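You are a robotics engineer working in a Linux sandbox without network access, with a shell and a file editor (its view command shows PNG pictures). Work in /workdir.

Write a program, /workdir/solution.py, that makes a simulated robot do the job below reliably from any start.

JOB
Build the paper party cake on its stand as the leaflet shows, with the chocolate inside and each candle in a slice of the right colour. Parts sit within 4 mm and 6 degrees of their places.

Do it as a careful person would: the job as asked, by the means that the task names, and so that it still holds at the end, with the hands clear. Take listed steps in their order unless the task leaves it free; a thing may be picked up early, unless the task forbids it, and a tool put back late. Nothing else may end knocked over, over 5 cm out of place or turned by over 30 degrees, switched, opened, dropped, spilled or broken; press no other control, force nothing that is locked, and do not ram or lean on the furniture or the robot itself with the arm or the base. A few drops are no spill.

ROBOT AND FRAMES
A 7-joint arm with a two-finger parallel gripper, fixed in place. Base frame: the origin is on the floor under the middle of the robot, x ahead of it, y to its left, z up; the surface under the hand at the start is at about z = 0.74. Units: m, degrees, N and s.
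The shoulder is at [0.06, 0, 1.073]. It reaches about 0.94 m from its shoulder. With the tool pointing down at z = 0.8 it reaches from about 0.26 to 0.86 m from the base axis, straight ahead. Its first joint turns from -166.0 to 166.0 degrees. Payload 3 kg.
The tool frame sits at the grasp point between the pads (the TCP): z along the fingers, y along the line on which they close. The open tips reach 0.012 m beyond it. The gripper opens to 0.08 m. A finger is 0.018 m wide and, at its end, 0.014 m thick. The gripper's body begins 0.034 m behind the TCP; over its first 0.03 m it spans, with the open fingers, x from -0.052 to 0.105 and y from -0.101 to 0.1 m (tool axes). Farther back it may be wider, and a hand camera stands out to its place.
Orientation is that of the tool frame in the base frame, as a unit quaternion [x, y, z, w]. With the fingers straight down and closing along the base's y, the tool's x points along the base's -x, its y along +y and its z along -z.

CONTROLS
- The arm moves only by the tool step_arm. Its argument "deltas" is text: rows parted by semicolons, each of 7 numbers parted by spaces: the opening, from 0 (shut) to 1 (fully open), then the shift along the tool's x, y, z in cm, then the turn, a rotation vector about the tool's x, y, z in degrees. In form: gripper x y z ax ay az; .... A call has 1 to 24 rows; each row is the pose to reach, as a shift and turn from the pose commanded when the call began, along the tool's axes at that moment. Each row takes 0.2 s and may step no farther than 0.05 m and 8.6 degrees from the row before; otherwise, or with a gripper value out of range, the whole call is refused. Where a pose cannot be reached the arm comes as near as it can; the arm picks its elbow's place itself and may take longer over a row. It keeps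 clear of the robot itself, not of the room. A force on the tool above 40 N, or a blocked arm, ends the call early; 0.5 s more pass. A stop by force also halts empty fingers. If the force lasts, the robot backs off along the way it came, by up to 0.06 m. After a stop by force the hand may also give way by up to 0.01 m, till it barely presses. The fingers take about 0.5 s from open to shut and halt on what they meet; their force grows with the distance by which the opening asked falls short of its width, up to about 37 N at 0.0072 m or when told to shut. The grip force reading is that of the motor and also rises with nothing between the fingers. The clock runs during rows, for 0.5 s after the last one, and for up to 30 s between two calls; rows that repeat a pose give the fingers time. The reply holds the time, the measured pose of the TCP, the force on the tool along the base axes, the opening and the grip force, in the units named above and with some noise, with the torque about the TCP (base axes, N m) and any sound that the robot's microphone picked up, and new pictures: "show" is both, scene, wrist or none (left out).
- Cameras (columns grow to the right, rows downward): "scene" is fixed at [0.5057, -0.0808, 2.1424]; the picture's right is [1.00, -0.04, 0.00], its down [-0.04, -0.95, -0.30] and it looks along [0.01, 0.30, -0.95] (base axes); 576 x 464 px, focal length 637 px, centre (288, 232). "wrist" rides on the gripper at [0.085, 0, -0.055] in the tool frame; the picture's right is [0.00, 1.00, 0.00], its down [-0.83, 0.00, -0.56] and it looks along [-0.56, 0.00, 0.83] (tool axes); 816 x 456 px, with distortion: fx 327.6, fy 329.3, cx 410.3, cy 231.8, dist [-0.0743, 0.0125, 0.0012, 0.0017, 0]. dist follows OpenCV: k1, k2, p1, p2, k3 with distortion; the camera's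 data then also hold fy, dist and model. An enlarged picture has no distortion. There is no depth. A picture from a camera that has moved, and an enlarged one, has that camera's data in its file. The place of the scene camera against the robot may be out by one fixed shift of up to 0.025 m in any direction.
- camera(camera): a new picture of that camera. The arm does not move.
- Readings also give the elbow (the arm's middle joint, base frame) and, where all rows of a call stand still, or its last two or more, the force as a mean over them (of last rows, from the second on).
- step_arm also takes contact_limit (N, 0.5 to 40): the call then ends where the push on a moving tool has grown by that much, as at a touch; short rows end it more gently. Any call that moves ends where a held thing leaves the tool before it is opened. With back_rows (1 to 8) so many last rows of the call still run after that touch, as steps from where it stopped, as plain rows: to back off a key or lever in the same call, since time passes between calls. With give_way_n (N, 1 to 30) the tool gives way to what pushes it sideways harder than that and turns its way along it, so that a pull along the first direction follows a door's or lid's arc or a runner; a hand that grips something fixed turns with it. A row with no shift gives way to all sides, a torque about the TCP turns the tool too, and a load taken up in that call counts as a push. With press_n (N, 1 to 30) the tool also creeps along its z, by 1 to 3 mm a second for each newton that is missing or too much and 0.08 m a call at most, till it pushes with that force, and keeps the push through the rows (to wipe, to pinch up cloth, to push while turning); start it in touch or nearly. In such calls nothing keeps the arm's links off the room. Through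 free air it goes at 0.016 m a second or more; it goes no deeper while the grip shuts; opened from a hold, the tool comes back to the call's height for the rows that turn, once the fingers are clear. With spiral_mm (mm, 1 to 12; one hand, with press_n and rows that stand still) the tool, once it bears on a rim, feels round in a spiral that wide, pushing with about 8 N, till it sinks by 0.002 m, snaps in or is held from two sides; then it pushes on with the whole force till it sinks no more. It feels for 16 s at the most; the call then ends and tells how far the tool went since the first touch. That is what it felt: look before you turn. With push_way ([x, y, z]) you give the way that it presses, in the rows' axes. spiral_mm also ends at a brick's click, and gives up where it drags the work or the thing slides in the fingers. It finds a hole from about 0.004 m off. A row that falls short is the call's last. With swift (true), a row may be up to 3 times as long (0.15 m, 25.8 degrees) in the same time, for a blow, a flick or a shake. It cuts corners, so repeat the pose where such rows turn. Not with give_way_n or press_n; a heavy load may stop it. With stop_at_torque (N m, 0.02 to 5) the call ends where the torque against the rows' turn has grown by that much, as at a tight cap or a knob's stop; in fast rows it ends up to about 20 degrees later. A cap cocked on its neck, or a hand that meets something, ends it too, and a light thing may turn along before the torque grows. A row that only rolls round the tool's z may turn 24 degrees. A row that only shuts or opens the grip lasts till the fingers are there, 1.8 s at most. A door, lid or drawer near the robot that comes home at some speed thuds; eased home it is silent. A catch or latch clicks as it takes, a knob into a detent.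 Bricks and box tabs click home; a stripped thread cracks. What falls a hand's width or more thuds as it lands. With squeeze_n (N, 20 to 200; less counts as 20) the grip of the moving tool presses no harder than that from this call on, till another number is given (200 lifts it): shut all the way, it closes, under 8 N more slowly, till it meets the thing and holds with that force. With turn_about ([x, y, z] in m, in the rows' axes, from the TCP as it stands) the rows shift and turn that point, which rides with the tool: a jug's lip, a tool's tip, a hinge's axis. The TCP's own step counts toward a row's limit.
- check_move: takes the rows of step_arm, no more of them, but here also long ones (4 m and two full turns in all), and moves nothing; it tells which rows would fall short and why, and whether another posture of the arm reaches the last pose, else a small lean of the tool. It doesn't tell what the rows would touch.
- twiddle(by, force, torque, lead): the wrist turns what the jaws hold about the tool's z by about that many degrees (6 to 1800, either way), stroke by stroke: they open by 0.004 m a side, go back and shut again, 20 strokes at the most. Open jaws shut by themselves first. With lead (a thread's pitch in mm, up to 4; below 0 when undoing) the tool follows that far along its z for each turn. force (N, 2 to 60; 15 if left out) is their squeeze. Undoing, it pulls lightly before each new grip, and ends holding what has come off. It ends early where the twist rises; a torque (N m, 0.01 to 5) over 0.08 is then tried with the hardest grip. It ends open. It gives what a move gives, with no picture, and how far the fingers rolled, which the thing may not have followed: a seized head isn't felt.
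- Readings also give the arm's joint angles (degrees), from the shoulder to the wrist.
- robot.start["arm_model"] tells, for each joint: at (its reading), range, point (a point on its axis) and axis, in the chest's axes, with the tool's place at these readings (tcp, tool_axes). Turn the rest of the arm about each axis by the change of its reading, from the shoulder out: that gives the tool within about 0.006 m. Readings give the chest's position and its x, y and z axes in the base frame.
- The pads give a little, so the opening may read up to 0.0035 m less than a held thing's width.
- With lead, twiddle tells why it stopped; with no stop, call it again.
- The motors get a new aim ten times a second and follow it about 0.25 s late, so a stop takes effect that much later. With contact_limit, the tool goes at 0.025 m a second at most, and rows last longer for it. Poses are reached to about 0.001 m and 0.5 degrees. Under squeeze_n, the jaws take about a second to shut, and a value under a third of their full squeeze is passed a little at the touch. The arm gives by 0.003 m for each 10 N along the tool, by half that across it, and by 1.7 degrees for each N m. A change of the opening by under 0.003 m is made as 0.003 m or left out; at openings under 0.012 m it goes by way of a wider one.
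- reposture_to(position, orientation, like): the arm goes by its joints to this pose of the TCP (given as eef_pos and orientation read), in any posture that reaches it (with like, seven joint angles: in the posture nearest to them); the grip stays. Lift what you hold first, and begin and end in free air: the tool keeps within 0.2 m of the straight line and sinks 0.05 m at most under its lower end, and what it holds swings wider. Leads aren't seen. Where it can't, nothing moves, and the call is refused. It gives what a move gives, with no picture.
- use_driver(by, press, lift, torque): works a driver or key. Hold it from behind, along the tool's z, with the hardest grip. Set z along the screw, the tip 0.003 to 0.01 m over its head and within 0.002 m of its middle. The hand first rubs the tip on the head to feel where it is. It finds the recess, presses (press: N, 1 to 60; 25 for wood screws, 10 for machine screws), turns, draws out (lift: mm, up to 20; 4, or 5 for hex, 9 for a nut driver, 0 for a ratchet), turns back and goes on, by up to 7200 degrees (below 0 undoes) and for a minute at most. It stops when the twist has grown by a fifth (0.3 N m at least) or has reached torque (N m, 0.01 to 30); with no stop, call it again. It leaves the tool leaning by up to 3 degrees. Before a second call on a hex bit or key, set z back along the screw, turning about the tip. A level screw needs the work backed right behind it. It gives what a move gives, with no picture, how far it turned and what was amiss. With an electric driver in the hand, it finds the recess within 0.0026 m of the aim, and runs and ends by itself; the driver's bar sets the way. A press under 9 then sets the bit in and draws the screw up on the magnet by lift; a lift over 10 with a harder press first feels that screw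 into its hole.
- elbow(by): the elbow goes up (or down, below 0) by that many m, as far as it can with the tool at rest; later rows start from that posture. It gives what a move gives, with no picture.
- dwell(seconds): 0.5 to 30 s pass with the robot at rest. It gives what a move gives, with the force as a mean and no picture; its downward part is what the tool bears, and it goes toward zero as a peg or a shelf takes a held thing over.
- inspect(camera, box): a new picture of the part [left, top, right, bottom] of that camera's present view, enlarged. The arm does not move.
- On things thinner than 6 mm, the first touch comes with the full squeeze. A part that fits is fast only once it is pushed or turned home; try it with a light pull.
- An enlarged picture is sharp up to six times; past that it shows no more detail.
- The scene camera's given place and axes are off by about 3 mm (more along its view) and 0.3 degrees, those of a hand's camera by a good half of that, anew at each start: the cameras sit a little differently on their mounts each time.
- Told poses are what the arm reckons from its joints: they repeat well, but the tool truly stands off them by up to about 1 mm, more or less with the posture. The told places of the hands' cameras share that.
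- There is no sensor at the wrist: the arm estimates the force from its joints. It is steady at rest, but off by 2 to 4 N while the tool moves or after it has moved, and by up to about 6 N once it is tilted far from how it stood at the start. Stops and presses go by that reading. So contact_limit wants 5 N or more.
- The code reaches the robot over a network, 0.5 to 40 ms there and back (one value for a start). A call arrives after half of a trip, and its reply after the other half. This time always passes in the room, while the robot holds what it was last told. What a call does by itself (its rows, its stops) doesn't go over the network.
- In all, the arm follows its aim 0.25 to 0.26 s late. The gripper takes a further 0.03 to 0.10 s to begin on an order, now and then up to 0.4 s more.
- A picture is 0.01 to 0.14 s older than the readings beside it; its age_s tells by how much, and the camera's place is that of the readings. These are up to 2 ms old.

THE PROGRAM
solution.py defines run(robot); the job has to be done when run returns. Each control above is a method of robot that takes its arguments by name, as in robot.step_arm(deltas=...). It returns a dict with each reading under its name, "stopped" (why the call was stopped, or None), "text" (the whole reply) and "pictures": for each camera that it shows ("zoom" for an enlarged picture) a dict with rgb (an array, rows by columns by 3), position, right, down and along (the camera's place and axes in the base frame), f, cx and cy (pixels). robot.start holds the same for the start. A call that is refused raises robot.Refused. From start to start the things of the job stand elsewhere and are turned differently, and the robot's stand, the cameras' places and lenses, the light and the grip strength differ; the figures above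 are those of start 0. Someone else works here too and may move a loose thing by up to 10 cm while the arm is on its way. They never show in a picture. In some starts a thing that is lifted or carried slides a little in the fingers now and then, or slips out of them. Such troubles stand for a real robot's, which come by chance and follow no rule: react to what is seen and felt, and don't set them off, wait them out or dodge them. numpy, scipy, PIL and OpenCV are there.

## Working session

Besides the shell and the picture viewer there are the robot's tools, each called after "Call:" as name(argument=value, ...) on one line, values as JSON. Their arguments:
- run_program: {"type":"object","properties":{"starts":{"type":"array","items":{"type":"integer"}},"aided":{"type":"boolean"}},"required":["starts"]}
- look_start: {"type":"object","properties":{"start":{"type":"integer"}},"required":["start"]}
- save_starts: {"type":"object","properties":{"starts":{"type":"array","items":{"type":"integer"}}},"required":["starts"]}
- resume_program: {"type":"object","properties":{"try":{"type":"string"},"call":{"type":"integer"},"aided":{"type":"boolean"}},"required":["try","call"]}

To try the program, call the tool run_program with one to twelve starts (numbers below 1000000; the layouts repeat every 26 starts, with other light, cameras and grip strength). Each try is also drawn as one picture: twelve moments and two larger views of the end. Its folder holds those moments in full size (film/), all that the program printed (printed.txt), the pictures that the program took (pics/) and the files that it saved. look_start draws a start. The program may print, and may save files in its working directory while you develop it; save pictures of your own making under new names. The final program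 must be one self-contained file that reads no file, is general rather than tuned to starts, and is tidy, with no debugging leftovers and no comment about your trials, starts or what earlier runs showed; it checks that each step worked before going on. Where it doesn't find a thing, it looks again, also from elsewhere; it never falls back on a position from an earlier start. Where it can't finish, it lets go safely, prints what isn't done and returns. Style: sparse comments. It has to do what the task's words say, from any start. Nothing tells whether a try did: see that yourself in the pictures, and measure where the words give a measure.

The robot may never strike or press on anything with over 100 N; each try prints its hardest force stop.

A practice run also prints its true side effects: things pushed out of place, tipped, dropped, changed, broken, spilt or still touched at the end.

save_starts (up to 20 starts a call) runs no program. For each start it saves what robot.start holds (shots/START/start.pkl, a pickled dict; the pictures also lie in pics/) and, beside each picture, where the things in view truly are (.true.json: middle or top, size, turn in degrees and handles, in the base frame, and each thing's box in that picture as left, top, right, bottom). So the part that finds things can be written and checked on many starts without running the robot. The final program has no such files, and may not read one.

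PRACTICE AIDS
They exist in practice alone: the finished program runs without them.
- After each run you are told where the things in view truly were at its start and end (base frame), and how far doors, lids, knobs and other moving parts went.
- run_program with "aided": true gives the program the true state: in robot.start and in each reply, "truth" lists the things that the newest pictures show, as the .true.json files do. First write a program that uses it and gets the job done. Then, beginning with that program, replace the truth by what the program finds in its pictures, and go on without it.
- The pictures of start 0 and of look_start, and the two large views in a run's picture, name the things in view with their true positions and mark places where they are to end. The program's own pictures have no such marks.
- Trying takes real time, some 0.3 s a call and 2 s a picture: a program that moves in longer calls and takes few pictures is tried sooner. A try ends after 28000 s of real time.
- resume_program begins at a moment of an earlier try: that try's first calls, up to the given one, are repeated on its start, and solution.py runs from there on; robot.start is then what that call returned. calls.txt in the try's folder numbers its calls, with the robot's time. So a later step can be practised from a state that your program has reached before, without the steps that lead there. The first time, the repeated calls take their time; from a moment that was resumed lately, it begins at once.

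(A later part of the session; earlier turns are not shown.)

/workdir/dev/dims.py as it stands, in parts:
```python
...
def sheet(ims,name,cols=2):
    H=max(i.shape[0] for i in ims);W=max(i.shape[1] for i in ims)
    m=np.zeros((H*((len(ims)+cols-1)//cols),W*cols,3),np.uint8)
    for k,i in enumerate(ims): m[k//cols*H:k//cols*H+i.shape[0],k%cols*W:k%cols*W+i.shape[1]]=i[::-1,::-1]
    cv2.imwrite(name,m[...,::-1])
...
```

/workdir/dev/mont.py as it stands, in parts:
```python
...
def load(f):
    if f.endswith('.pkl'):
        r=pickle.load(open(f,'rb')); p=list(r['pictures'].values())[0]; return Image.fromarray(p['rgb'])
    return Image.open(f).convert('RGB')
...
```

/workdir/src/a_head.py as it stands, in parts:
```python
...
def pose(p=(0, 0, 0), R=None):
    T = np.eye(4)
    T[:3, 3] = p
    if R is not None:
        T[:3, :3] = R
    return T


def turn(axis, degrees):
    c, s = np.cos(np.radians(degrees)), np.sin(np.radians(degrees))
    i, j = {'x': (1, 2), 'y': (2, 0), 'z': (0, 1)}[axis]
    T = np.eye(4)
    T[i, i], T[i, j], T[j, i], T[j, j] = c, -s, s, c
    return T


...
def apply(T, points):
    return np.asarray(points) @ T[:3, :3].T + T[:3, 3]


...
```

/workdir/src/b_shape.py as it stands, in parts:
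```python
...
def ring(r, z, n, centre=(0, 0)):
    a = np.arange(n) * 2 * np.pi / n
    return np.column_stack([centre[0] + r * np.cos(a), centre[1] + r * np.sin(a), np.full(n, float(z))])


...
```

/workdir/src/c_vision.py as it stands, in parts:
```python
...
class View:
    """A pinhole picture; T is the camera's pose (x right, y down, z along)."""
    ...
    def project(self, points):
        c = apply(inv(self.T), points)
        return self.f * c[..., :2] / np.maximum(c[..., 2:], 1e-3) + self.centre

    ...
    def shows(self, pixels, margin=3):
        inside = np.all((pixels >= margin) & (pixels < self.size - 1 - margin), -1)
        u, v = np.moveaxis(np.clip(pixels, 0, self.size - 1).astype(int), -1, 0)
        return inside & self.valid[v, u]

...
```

View /tmp/m0.png

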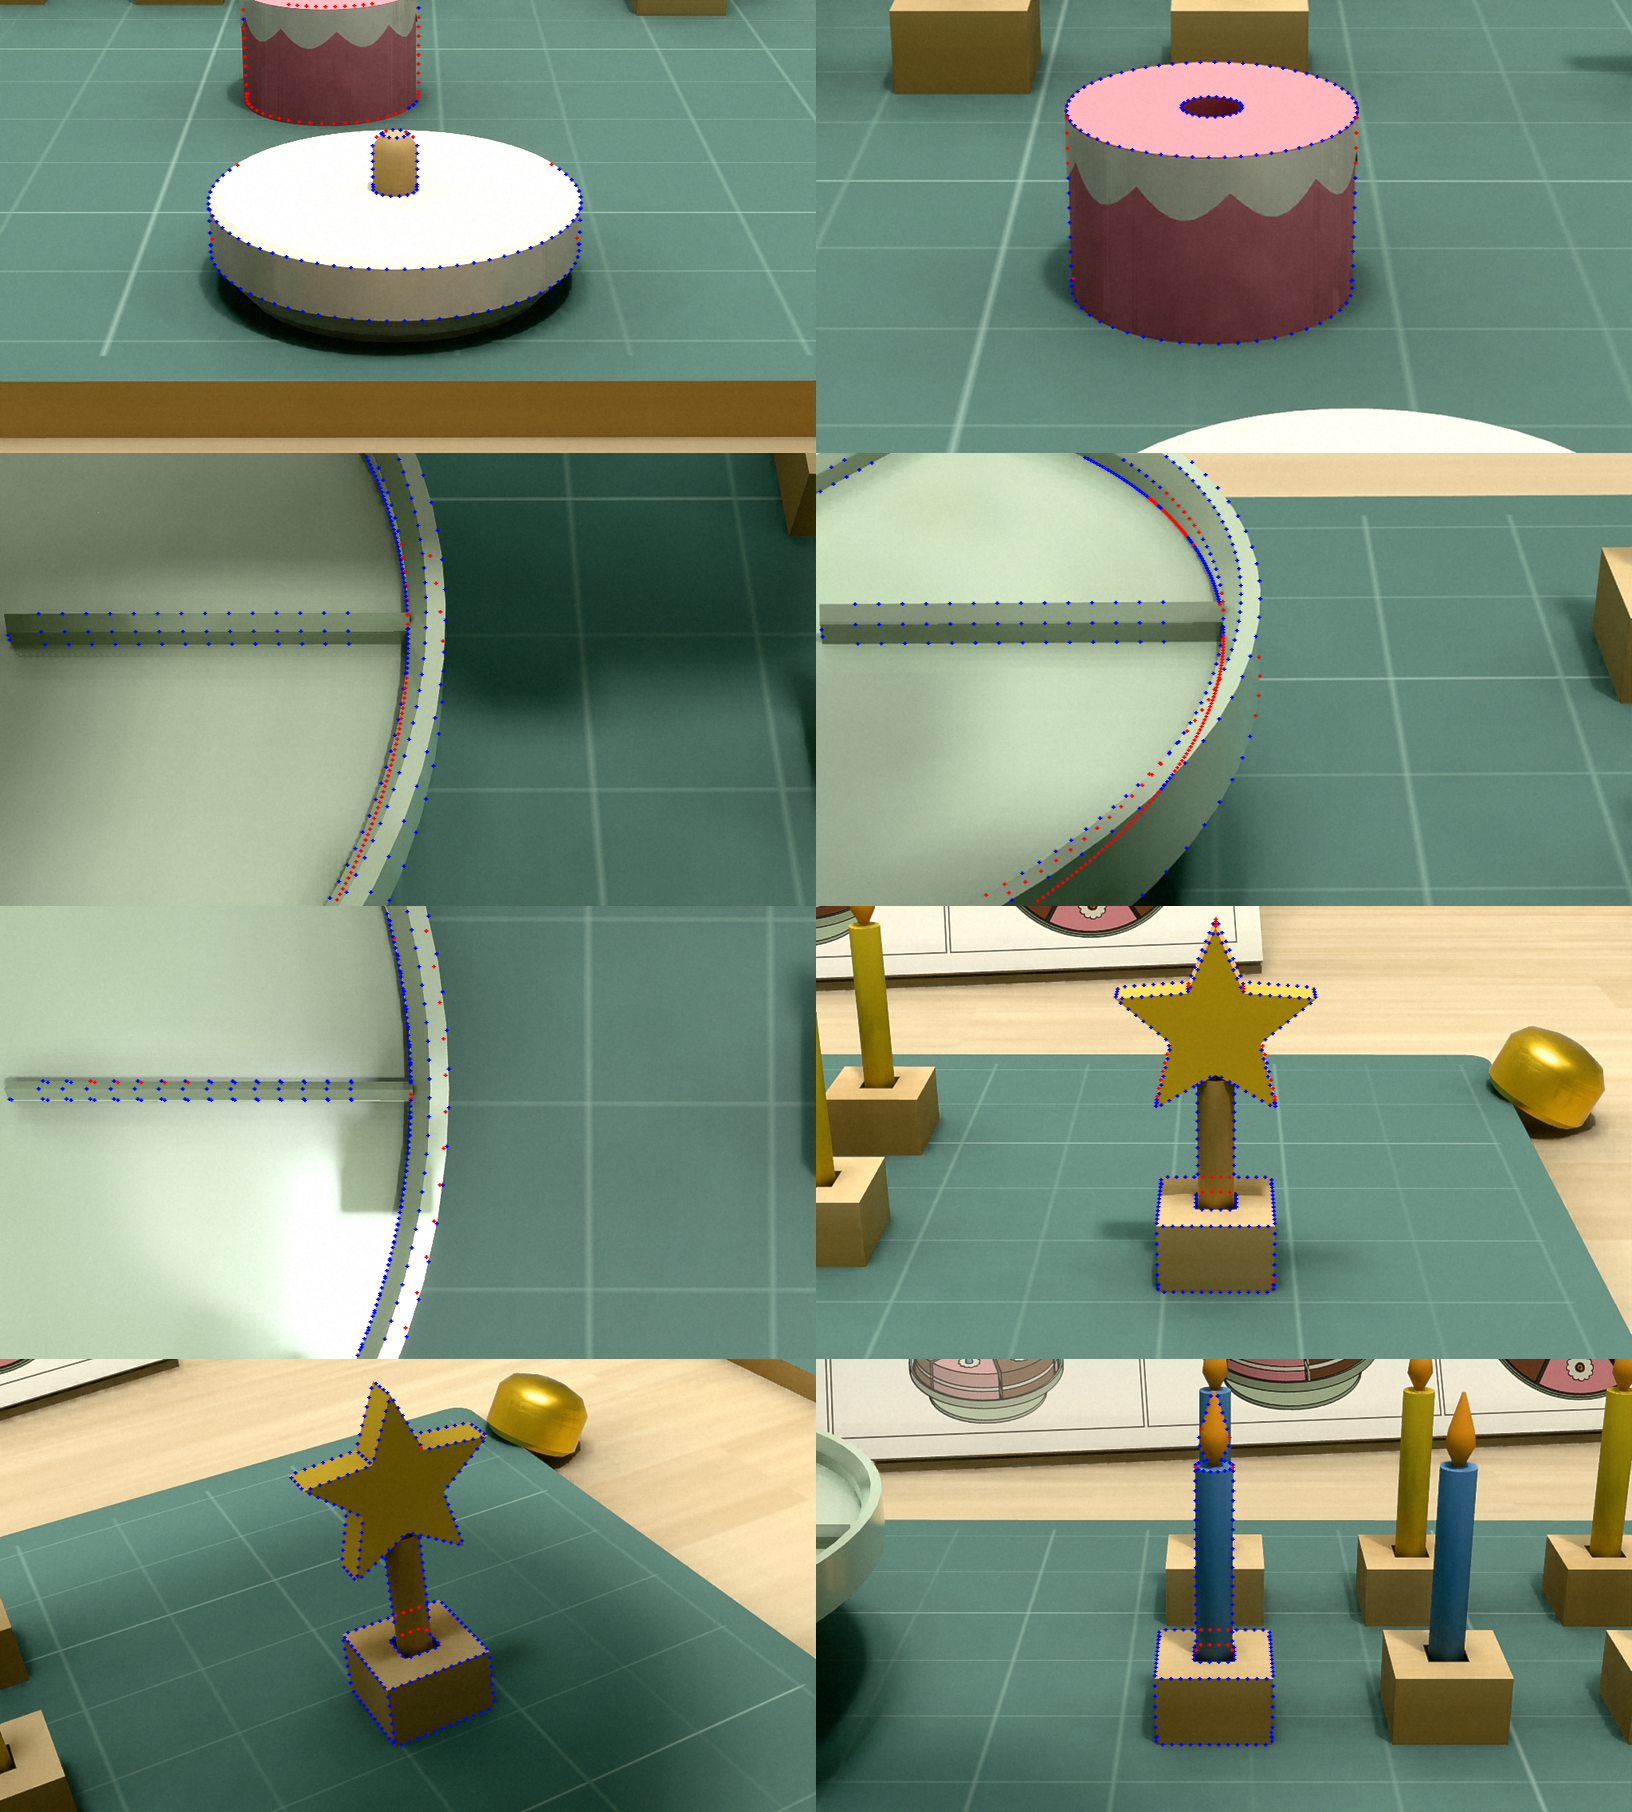

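```bash
cd /workdir; cat > /tmp/col.py <<'EOF'
import json,pickle
exec(open('/workdir/dev/dims.py').read().split("if __name__")[0])
rows={}
for i in range(26):
    d=pickle.load(open(f'/workdir/shots/{i}/start.pkl','rb')); t=json.load(open(f'/workdir/shots/{i}/pics/000_scene.true.json'))['things']
    v=View(d['pictures']['wrist'])
    c=[x for x in t if x['name']=='paper candle']; yaw=c[0]['yaw']
    S=pose(np.mean([x['centre'] for x in c],0)*[1,1,0]+[0,0,.749])@turn('z',yaw)@pose([-.19,-.0275,0])
    def col(P):
        px=v.project(np.array(P)); ok=v.shows(px)&((px[:,1]<320))
        if ok.sum()<max(2,len(px)//3): return None
        u=px[ok].round().astype(int); return np.median(v.rgb[u[:,1],u[:,0]],0)
    mat=col(apply(S,[(x,y,0) for x in np.linspace(-.35,.35,30) for y in np.linspace(-.18,.08,12)]))
    if mat is None: mat=col(apply(S,[(x,y,0) for x in np.linspace(0,.35,30) for y in np.linspace(-.18,0,12)]))
    if mat is None: continue
    def add(n,c):
        if c is not None: rows.setdefault(n,[]).append((c,c/mat*[80,125,115]))
    add('mat',mat); add('stand',col(apply(S,ring(.02,.036,12)))); add('table',col(apply(S,[(x,-.225,-.009) for x in np.linspace(-.3,.3,30)])))
    for x in t:
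        if x['tilt']: continue
        top=x['foot_top_z'][1]
        if 'slice' in x['name']:
            c=col(ring(.019,top,12,x['centre'][:2]))
            if c is not None: add('pink' if c[2]>.55*c[0] else 'brown',c)
        if 'lid' in x['name']: add('lid',col(ring(.017,top-.009,12,x['centre'][:2])))
        if 'top tier' in x['name']: add('top',col(ring(.011,top,12,x['centre'][:2])))
        if 'tier box' in x['name']: add('rim',col(ring(.0275,top,12,x['centre'][:2])))
        if 'choc' in x['name']: add('gold',col(ring(.006,top-.004,12,x['centre'][:2])))
for n,r in rows.items():
    r=np.array(r); h=cv2.cvtColor((r[:,1][None]/255).astype(np.float32),cv2.COLOR_RGB2HSV)[0]; h0=cv2.cvtColor((r[:,0][None]/255).astype(np.float32),cv2.COLOR_RGB2HSV)[0]
    if n in('pink','top'): h[:,0]=(h[:,0]+180)%360-180;h0[:,0]=(h0[:,0]+180)%360-180
    print(n,len(r),'raw',np.median(r[:,0],0),'hsv',np.percentile(h0,[0,50,100],axis=0).T.round(2).tolist(),'\n     norm',np.median(r[:,1],0),np.percentile(h,[5,50,95],axis=0).T.round(2).tolist())
# top-down maps
ims=[]
for i in (0,2,6,7,12,17,21,22):
    d=pickle.load(open(f'/workdir/shots/{i}/start.pkl','rb')); t=json.load(open(f'/workdir/shots/{i}/pics/000_scene.true.json'))['things']
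    c=[x for x in t if x['name']=='paper candle']; yaw=c[0]['yaw']
    S=pose(np.mean([x['centre'] for x in c],0)*[1,1,0]+[0,0,.74])@turn('z',yaw)@pose([-.19,-.0275,0])
    v=View(d['pictures']['scene'])
    X,Y=np.meshgrid(np.arange(-.6,.7,.0016),np.arange(.45,-.3,-.0016))
    im=cv2.remap(v.rgb,v.project(apply(S,np.dstack([X,Y,0*X]))).astype(np.float32),None,cv2.INTER_LINEAR)
    for x in np.arange(-.6,.7,.1):
        for y in np.arange(-.3,.45,.1): cv2.drawMarker(im,(int((x+.6)/.0016),int((.45-y)/.0016)),(255,0,0),cv2.MARKER_CROSS,6)
    ims.append(im[::-1,::-1])
sheet(ims,'/tmp/m0.png')
EOF
python3 /tmp/col.py
```

```text
mat 24 raw [ 85.5 115.  105. ] hsv [[144.29, 157.82, 177.1], [0.17, 0.26, 0.31], [0.36, 0.45, 0.56]] 
     norm [ 80. 125. 115.] [[166.67, 166.67, 166.67], [0.36, 0.36, 0.36], [0.49, 0.49, 0.49]]
stand 18 raw [173.25 188.25 164.5 ] hsv [[82.0, 95.33, 142.8], [0.09, 0.13, 0.17], [0.63, 0.74, 0.82]] 
     norm [167.859 210.005 182.905] [[135.43, 139.34, 147.79], [0.18, 0.2, 0.24], [0.78, 0.82, 0.9]]
table 24 raw [191.   168.75 136.  ] hsv [[33.1, 37.19, 42.13], [0.2, 0.28, 0.32], [0.55, 0.75, 0.95]] 
     norm [180.37  188.966 153.148] [[56.89, 67.13, 89.46], [0.17, 0.19, 0.21], [0.63, 0.74, 0.83]]
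pink 33 raw [230. 158. 162.] hsv [[-17.95, -5.06, 19.37], [0.27, 0.32, 0.44], [0.57, 0.9, 1.0]] 
     norm [197.849 165.323 172.054] [[-26.6, -13.75, -7.9], [0.1, 0.18, 0.25], [0.6, 0.78, 0.9]]
brown 47 raw [116.   74.   48.5] hsv [[19.47, 21.9, 27.92], [0.49, 0.58, 0.77], [0.26, 0.45, 0.67]] 
     norm [112.088  83.333  54.762] [[26.28, 30.12, 34.89], [0.41, 0.51, 0.65], [0.33, 0.44, 0.49]]
rim 15 raw [ 95. 147. 128.] hsv [[149.0, 159.8, 172.26], [0.3, 0.36, 0.53], [0.22, 0.58, 0.72]] 
     norm [ 94.382 169.318 151.591] [[160.69, 166.54, 168.03], [0.41, 0.45, 0.55], [0.44, 0.66, 0.82]]
lid 14 raw [231.   229.   219.75] hsv [[33.49, 49.74, 161.54], [0.03, 0.07, 0.12], [0.79, 0.91, 1.0]] 
     norm [228.55  257.132 242.927] [[134.16, 145.91, 161.58], [0.09, 0.1, 0.16], [0.96, 1.01, 1.15]]
top 9 raw [238. 161. 171.] hsv [[-12.41, -8.67, -2.31], [0.3, 0.31, 0.34], [0.76, 0.93, 1.0]] 
     norm [219.294 169.022 178.448] [[-17.9, -12.21, -9.86], [0.18, 0.23, 0.25], [0.82, 0.86, 0.96]]
```

View /tmp/m0.png

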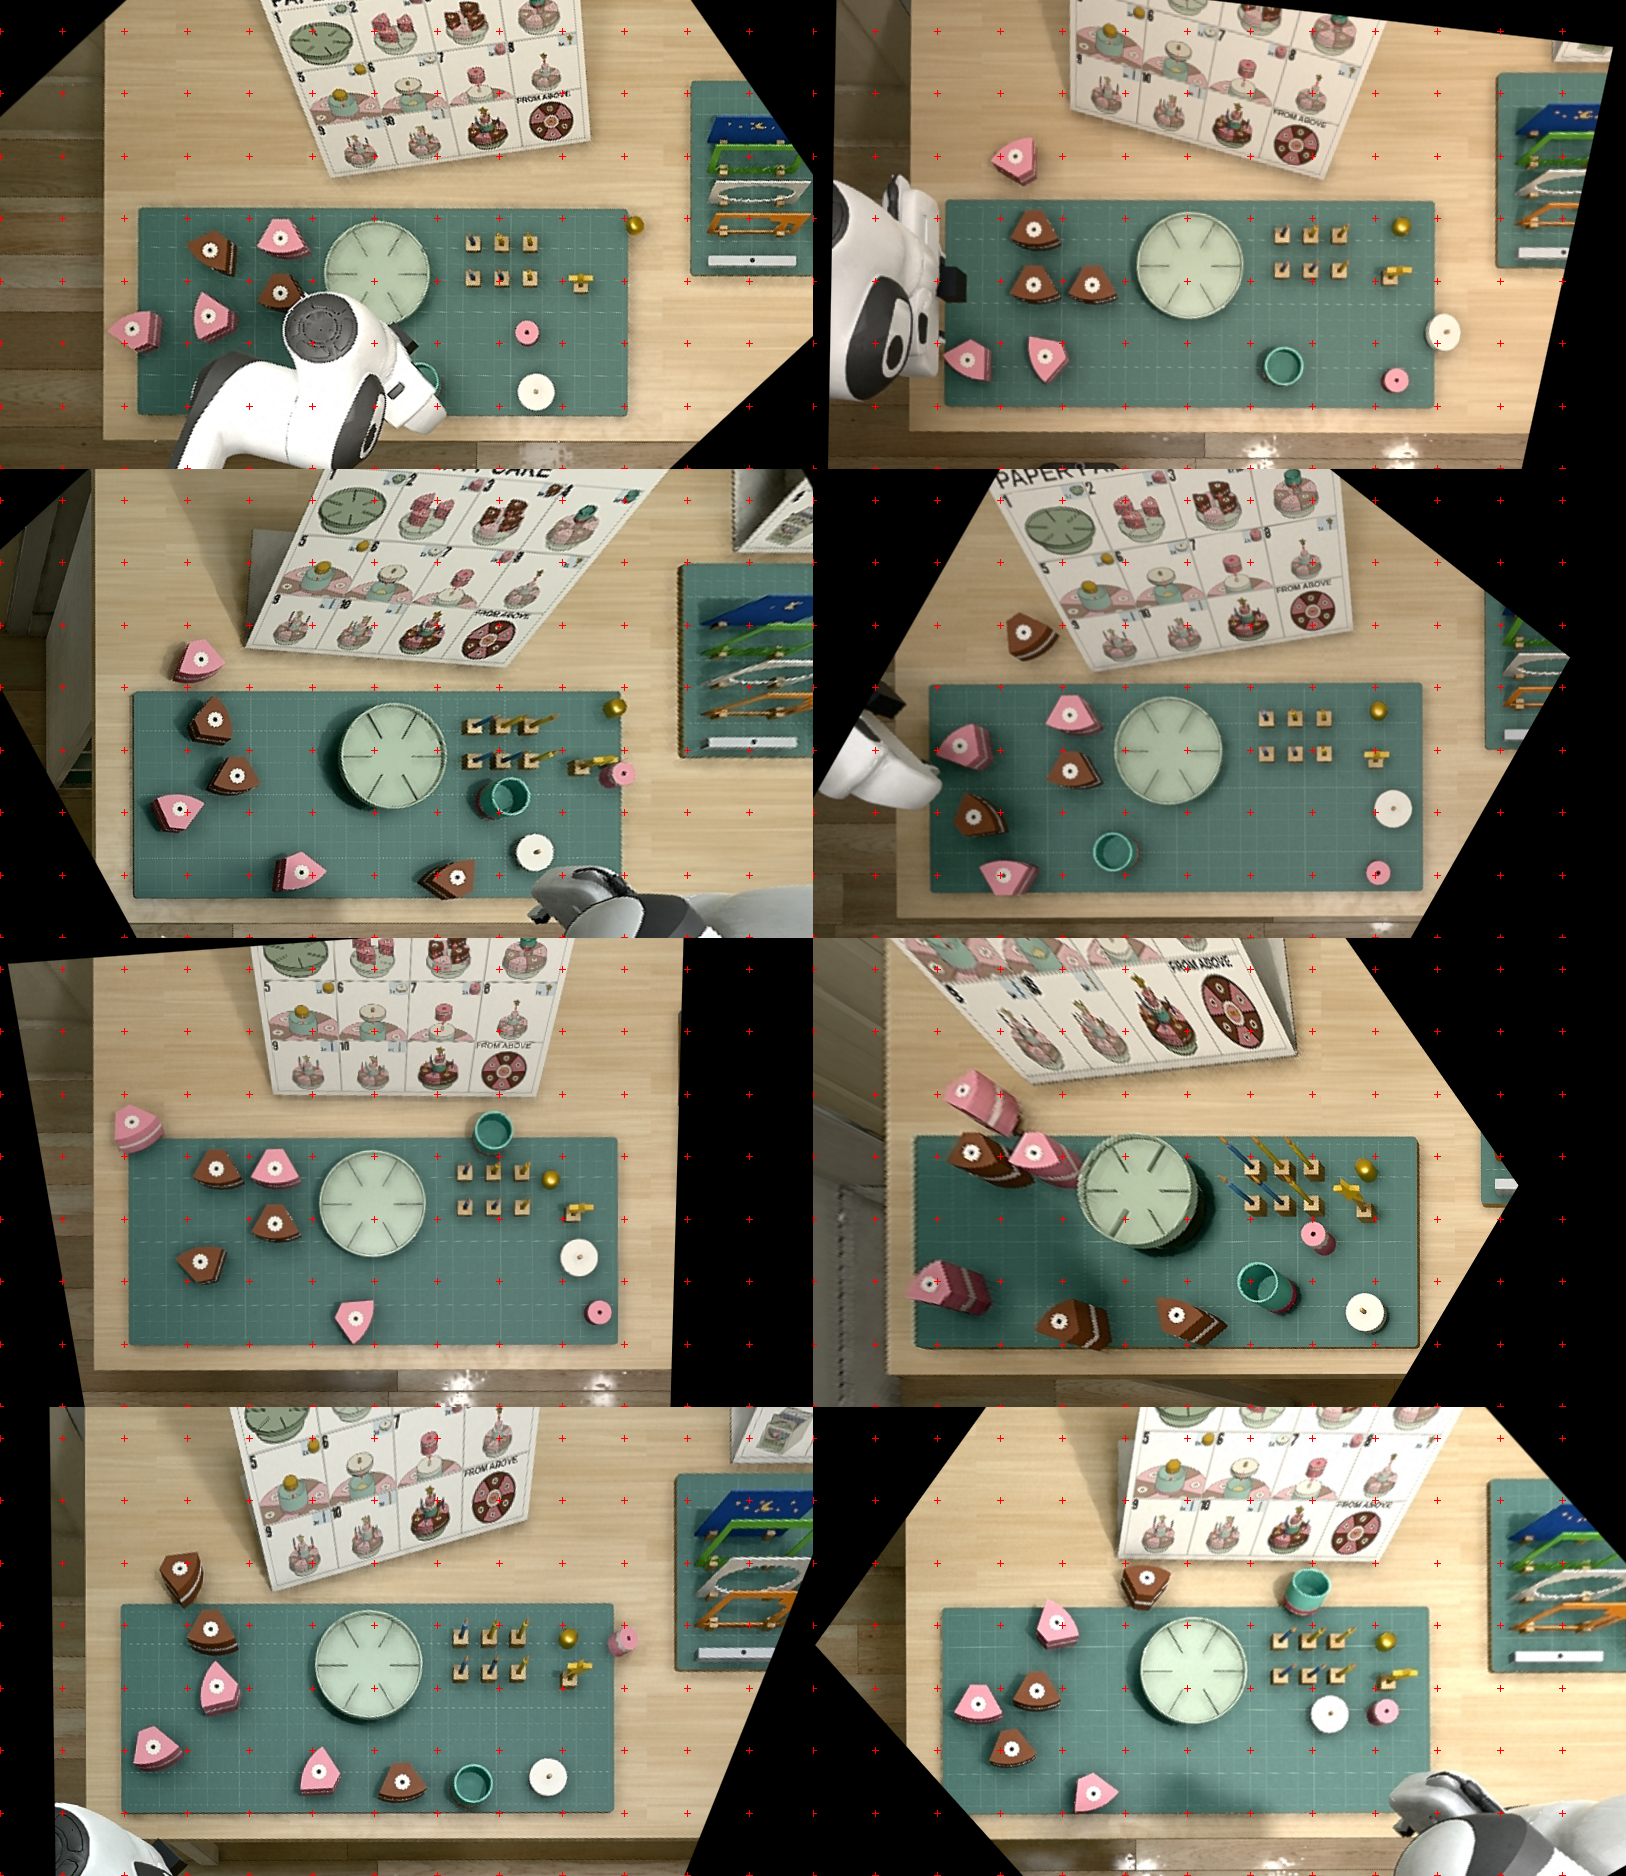

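```bash
cd /workdir && ls -la . src dev runs && cat src/a_head.py src/b_shape.py
```

```text
.:
total 40
drwxr-xr-x  8 agent agent 4096 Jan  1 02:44 .
drwxr-xr-x 22 root  root  4096 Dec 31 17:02 ..
drwxr-xr-x  2 agent agent 4096 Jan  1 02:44 dev
drwxr-xr-x  2 agent agent 4096 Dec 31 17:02 pics
drwxr-xr-x  9 agent agent 4096 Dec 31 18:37 runs
drwxr-xr-x 28 agent agent 4096 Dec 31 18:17 shots
-rw-r--r--  1 agent agent 4540 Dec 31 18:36 solution.py
drwxr-xr-x  2 agent agent 4096 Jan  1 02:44 src
drwxr-xr-x  3 agent agent 4096 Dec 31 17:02 start0

dev:
total 32
drwxr-xr-x 2 agent agent 4096 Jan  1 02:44 .
drwxr-xr-x 8 agent agent 4096 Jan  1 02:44 ..
-rw-r--r-- 1 agent agent 2535 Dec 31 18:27 base.py
-rw-r--r-- 1 agent agent 8910 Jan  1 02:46 dims.py
-rw-r--r-- 1 agent agent  780 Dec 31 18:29 mont.py
-rw-r--r-- 1 agent agent  531 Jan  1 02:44 ortho.py

runs:
total 36
drwxr-xr-x 9 agent agent 4096 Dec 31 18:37 .
drwxr-xr-x 8 agent agent 4096 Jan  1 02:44 ..
drwxr-xr-x 4 agent agent 4096 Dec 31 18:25 003_start0
drwxr-xr-x 4 agent agent 4096 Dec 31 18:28 004_start0
drwxr-xr-x 3 agent agent 4096 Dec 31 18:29 005_start9
drwxr-xr-x 4 agent agent 4096 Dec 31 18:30 006_start17
drwxr-xr-x 4 agent agent 4096 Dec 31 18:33 007_start0
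drwxr-xr-x 4 agent agent 4096 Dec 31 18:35 008_start0
drwxr-xr-x 4 agent agent 4096 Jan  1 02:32 009_start0

src:
total 24
drwxr-xr-x 2 agent agent 4096 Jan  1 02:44 .
drwxr-xr-x 8 agent agent 4096 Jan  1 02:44 ..
-rw-r--r-- 1 agent agent 1707 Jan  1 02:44 a_head.py
-rw-r--r-- 1 agent agent 3841 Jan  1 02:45 b_shape.py
-rw-r--r-- 1 agent agent 7442 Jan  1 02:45 c_vision.py
"""Builds the paper party cake on its stand, step by step as the leaflet shows."""
import itertools

import cv2
import numpy as np
from scipy import ndimage
from scipy.spatial import ConvexHull
from scipy.spatial.transform import Rotation

MM = 1e-3
UP = np.array([0.0, 0.0, 1.0])


# ---------------------------------------------------------------- poses

def pose(p=(0, 0, 0), R=None):
    T = np.eye(4)
    T[:3, 3] = p
    if R is not None:
        T[:3, :3] = R
    return T


def turn(axis, degrees):
    c, s = np.cos(np.radians(degrees)), np.sin(np.radians(degrees))
    i, j = {'x': (1, 2), 'y': (2, 0), 'z': (0, 1)}[axis]
    T = np.eye(4)
    T[i, i], T[i, j], T[j, i], T[j, j] = c, -s, s, c
    return T


def inv(T):
    return pose(-T[:3, :3].T @ T[:3, 3], T[:3, :3].T)


def apply(T, points):
    return np.asarray(points) @ T[:3, :3].T + T[:3, 3]


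def shifted(T, by):
    return pose(T[:3, 3] + by, T[:3, :3])


def rotvec(R):
    return Rotation.from_matrix(R[:3, :3]).as_rotvec()


def rotmat(v):
    return cv2.Rodrigues(np.asarray(v, float))[0]


def unit(v):
    return v / np.maximum(np.linalg.norm(v, axis=-1, keepdims=True), 1e-12)


def wrap(angle, period=360.0):
    return (angle + period / 2) % period - period / 2


def heading(v):
    return np.degrees(np.arctan2(v[1], v[0]))


def flat(degrees):
    return np.array([np.cos(np.radians(degrees)), np.sin(np.radians(degrees)), 0.0])


def tilt(T):
    return np.degrees(np.arccos(np.clip(T[2, 2], -1, 1)))


def level(T):
    """The nearest upright pose."""
    return pose(T[:3, 3]) @ turn('z', np.degrees(np.arctan2(T[1, 0] - T[0, 1], T[0, 0] + T[1, 1])))


def apart(A, B):
    return np.linalg.norm(A[:3, 3] - B[:3, 3])


# ---------------------------------------------------------------- shapes (drawn in mm, origin under the middle)

def planes_of(points, grow=0.0):
    planes = np.unique(ConvexHull(points).equations.round(7), axis=0)
    return planes - (0, 0, 0, grow)


def ring(r, z, n, centre=(0, 0)):
    a = np.arange(n) * 2 * np.pi / n
    return np.column_stack([centre[0] + r * np.cos(a), centre[1] + r * np.sin(a), np.full(n, float(z))])


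def cuboid(x, y, z):
    return np.array(list(itertools.product(x, y, z)), float)


def skin_of(points, step):
    """Points spread over the convex hull of the given ones."""
    out = []
    for corners in points[ConvexHull(points).simplices]:
        n = int(np.linalg.norm(corners - np.roll(corners, 1, 0), axis=1).max() / step * 1.5) + 1
        out.append(np.array([(i, j, n - i - j) for i in range(n + 1) for j in range(n + 1 - i)]) / n @ corners)
    out = np.vstack([points, *out])
    return out[np.unique((out / step).round(), axis=0, return_index=True)[1]]


class Shape:
    """Edges to fit to pictures, and convex bodies that hide and collide."""

    def __init__(self):
        self.edges = np.zeros((0, 8))  # point, direction, weight, and +1 or -1 where the inner side is lighter or darker
        self.cones, self.solids = [], []
        self.skin = self.corners = np.zeros((0, 3))

    def add(self, points, along, weight, inside):
        rows = np.column_stack([points * MM, along, np.tile((weight, inside), (len(points), 1))])
        self.edges = np.vstack([self.edges, rows])
        return self

    def line(self, a, b, weight=1.0, step=2.0, inside=0):
        a, b = np.array(a, float), np.array(b, float)
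        n = max(int(round(np.linalg.norm(b - a) / step)), 2)
        points = a + (np.arange(n)[:, None] + 0.7) / (n + 0.4) * (b - a)
        return self.add(points, np.tile(unit(b - a), (n, 1)), weight, inside)

    def circle(self, r, z, n, weight=1.0, centre=(0, 0), arc=(0, 360), inside=0):
        a = np.radians(arc[0] + (np.arange(n) + 0.5) / n * (arc[1] - arc[0]))
        points = np.column_stack([centre[0] + r * np.cos(a), centre[1] + r * np.sin(a), np.full(n, float(z))])
        return self.add(points, np.column_stack([-np.sin(a), np.cos(a), np.zeros(n)]), weight, inside)

    def cone(self, r0, z0, r1, z1, n, weight=1.0):
        share = (np.arange(n) + 0.5) / n
        for s in share:
            self.cones.append(((r0 + s * (r1 - r0)) * MM, (z0 + s * (z1 - z0)) * MM, (r1 - r0) / (z1 - z0), weight))
        return self

    def solid(self, points, hides=True):
        points = np.array(points, float) * MM
        if hides:
            self.solids.append(planes_of(points, -0.2 * MM))
        self.corners = np.vstack([self.corners, points])
        self.skin = np.vstack([self.skin, skin_of(points, 5 * MM)])
        return self

    def drum(self, *profile, hides=True):
        return self.solid(np.vstack([ring(r, z, 24 if r > 10 else 12) for r, z in profile]), hides)

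    @property
    def bulk(self):
        return self.edges[:, 6].sum() + 2 * sum(c[3] for c in self.cones)

    def solids_at(self, T):
        return [(T, planes) for planes in self.solids]

    def outline(self, eye):
        """The fixed edges, with the contours that the round parts show to this eye."""
        rows = [self.edges]
        if self.cones:
            r, z, slope, weight = np.array(self.cones).T
            cos = (r + slope * (eye[2] - z)) / max(np.hypot(eye[0], eye[1]), 1e-6)
            for side in (-1, 1):
                a = np.arctan2(eye[1], eye[0]) + side * np.arccos(np.clip(cos, -1, 1))
                along = unit(np.column_stack([slope * np.cos(a), slope * np.sin(a), np.ones(len(a))]))
                rows.append(np.column_stack([r * np.cos(a), r * np.sin(a), z, along, weight, 0 * z])[np.abs(cos) < 0.95])
        return np.vstack(rows)
```

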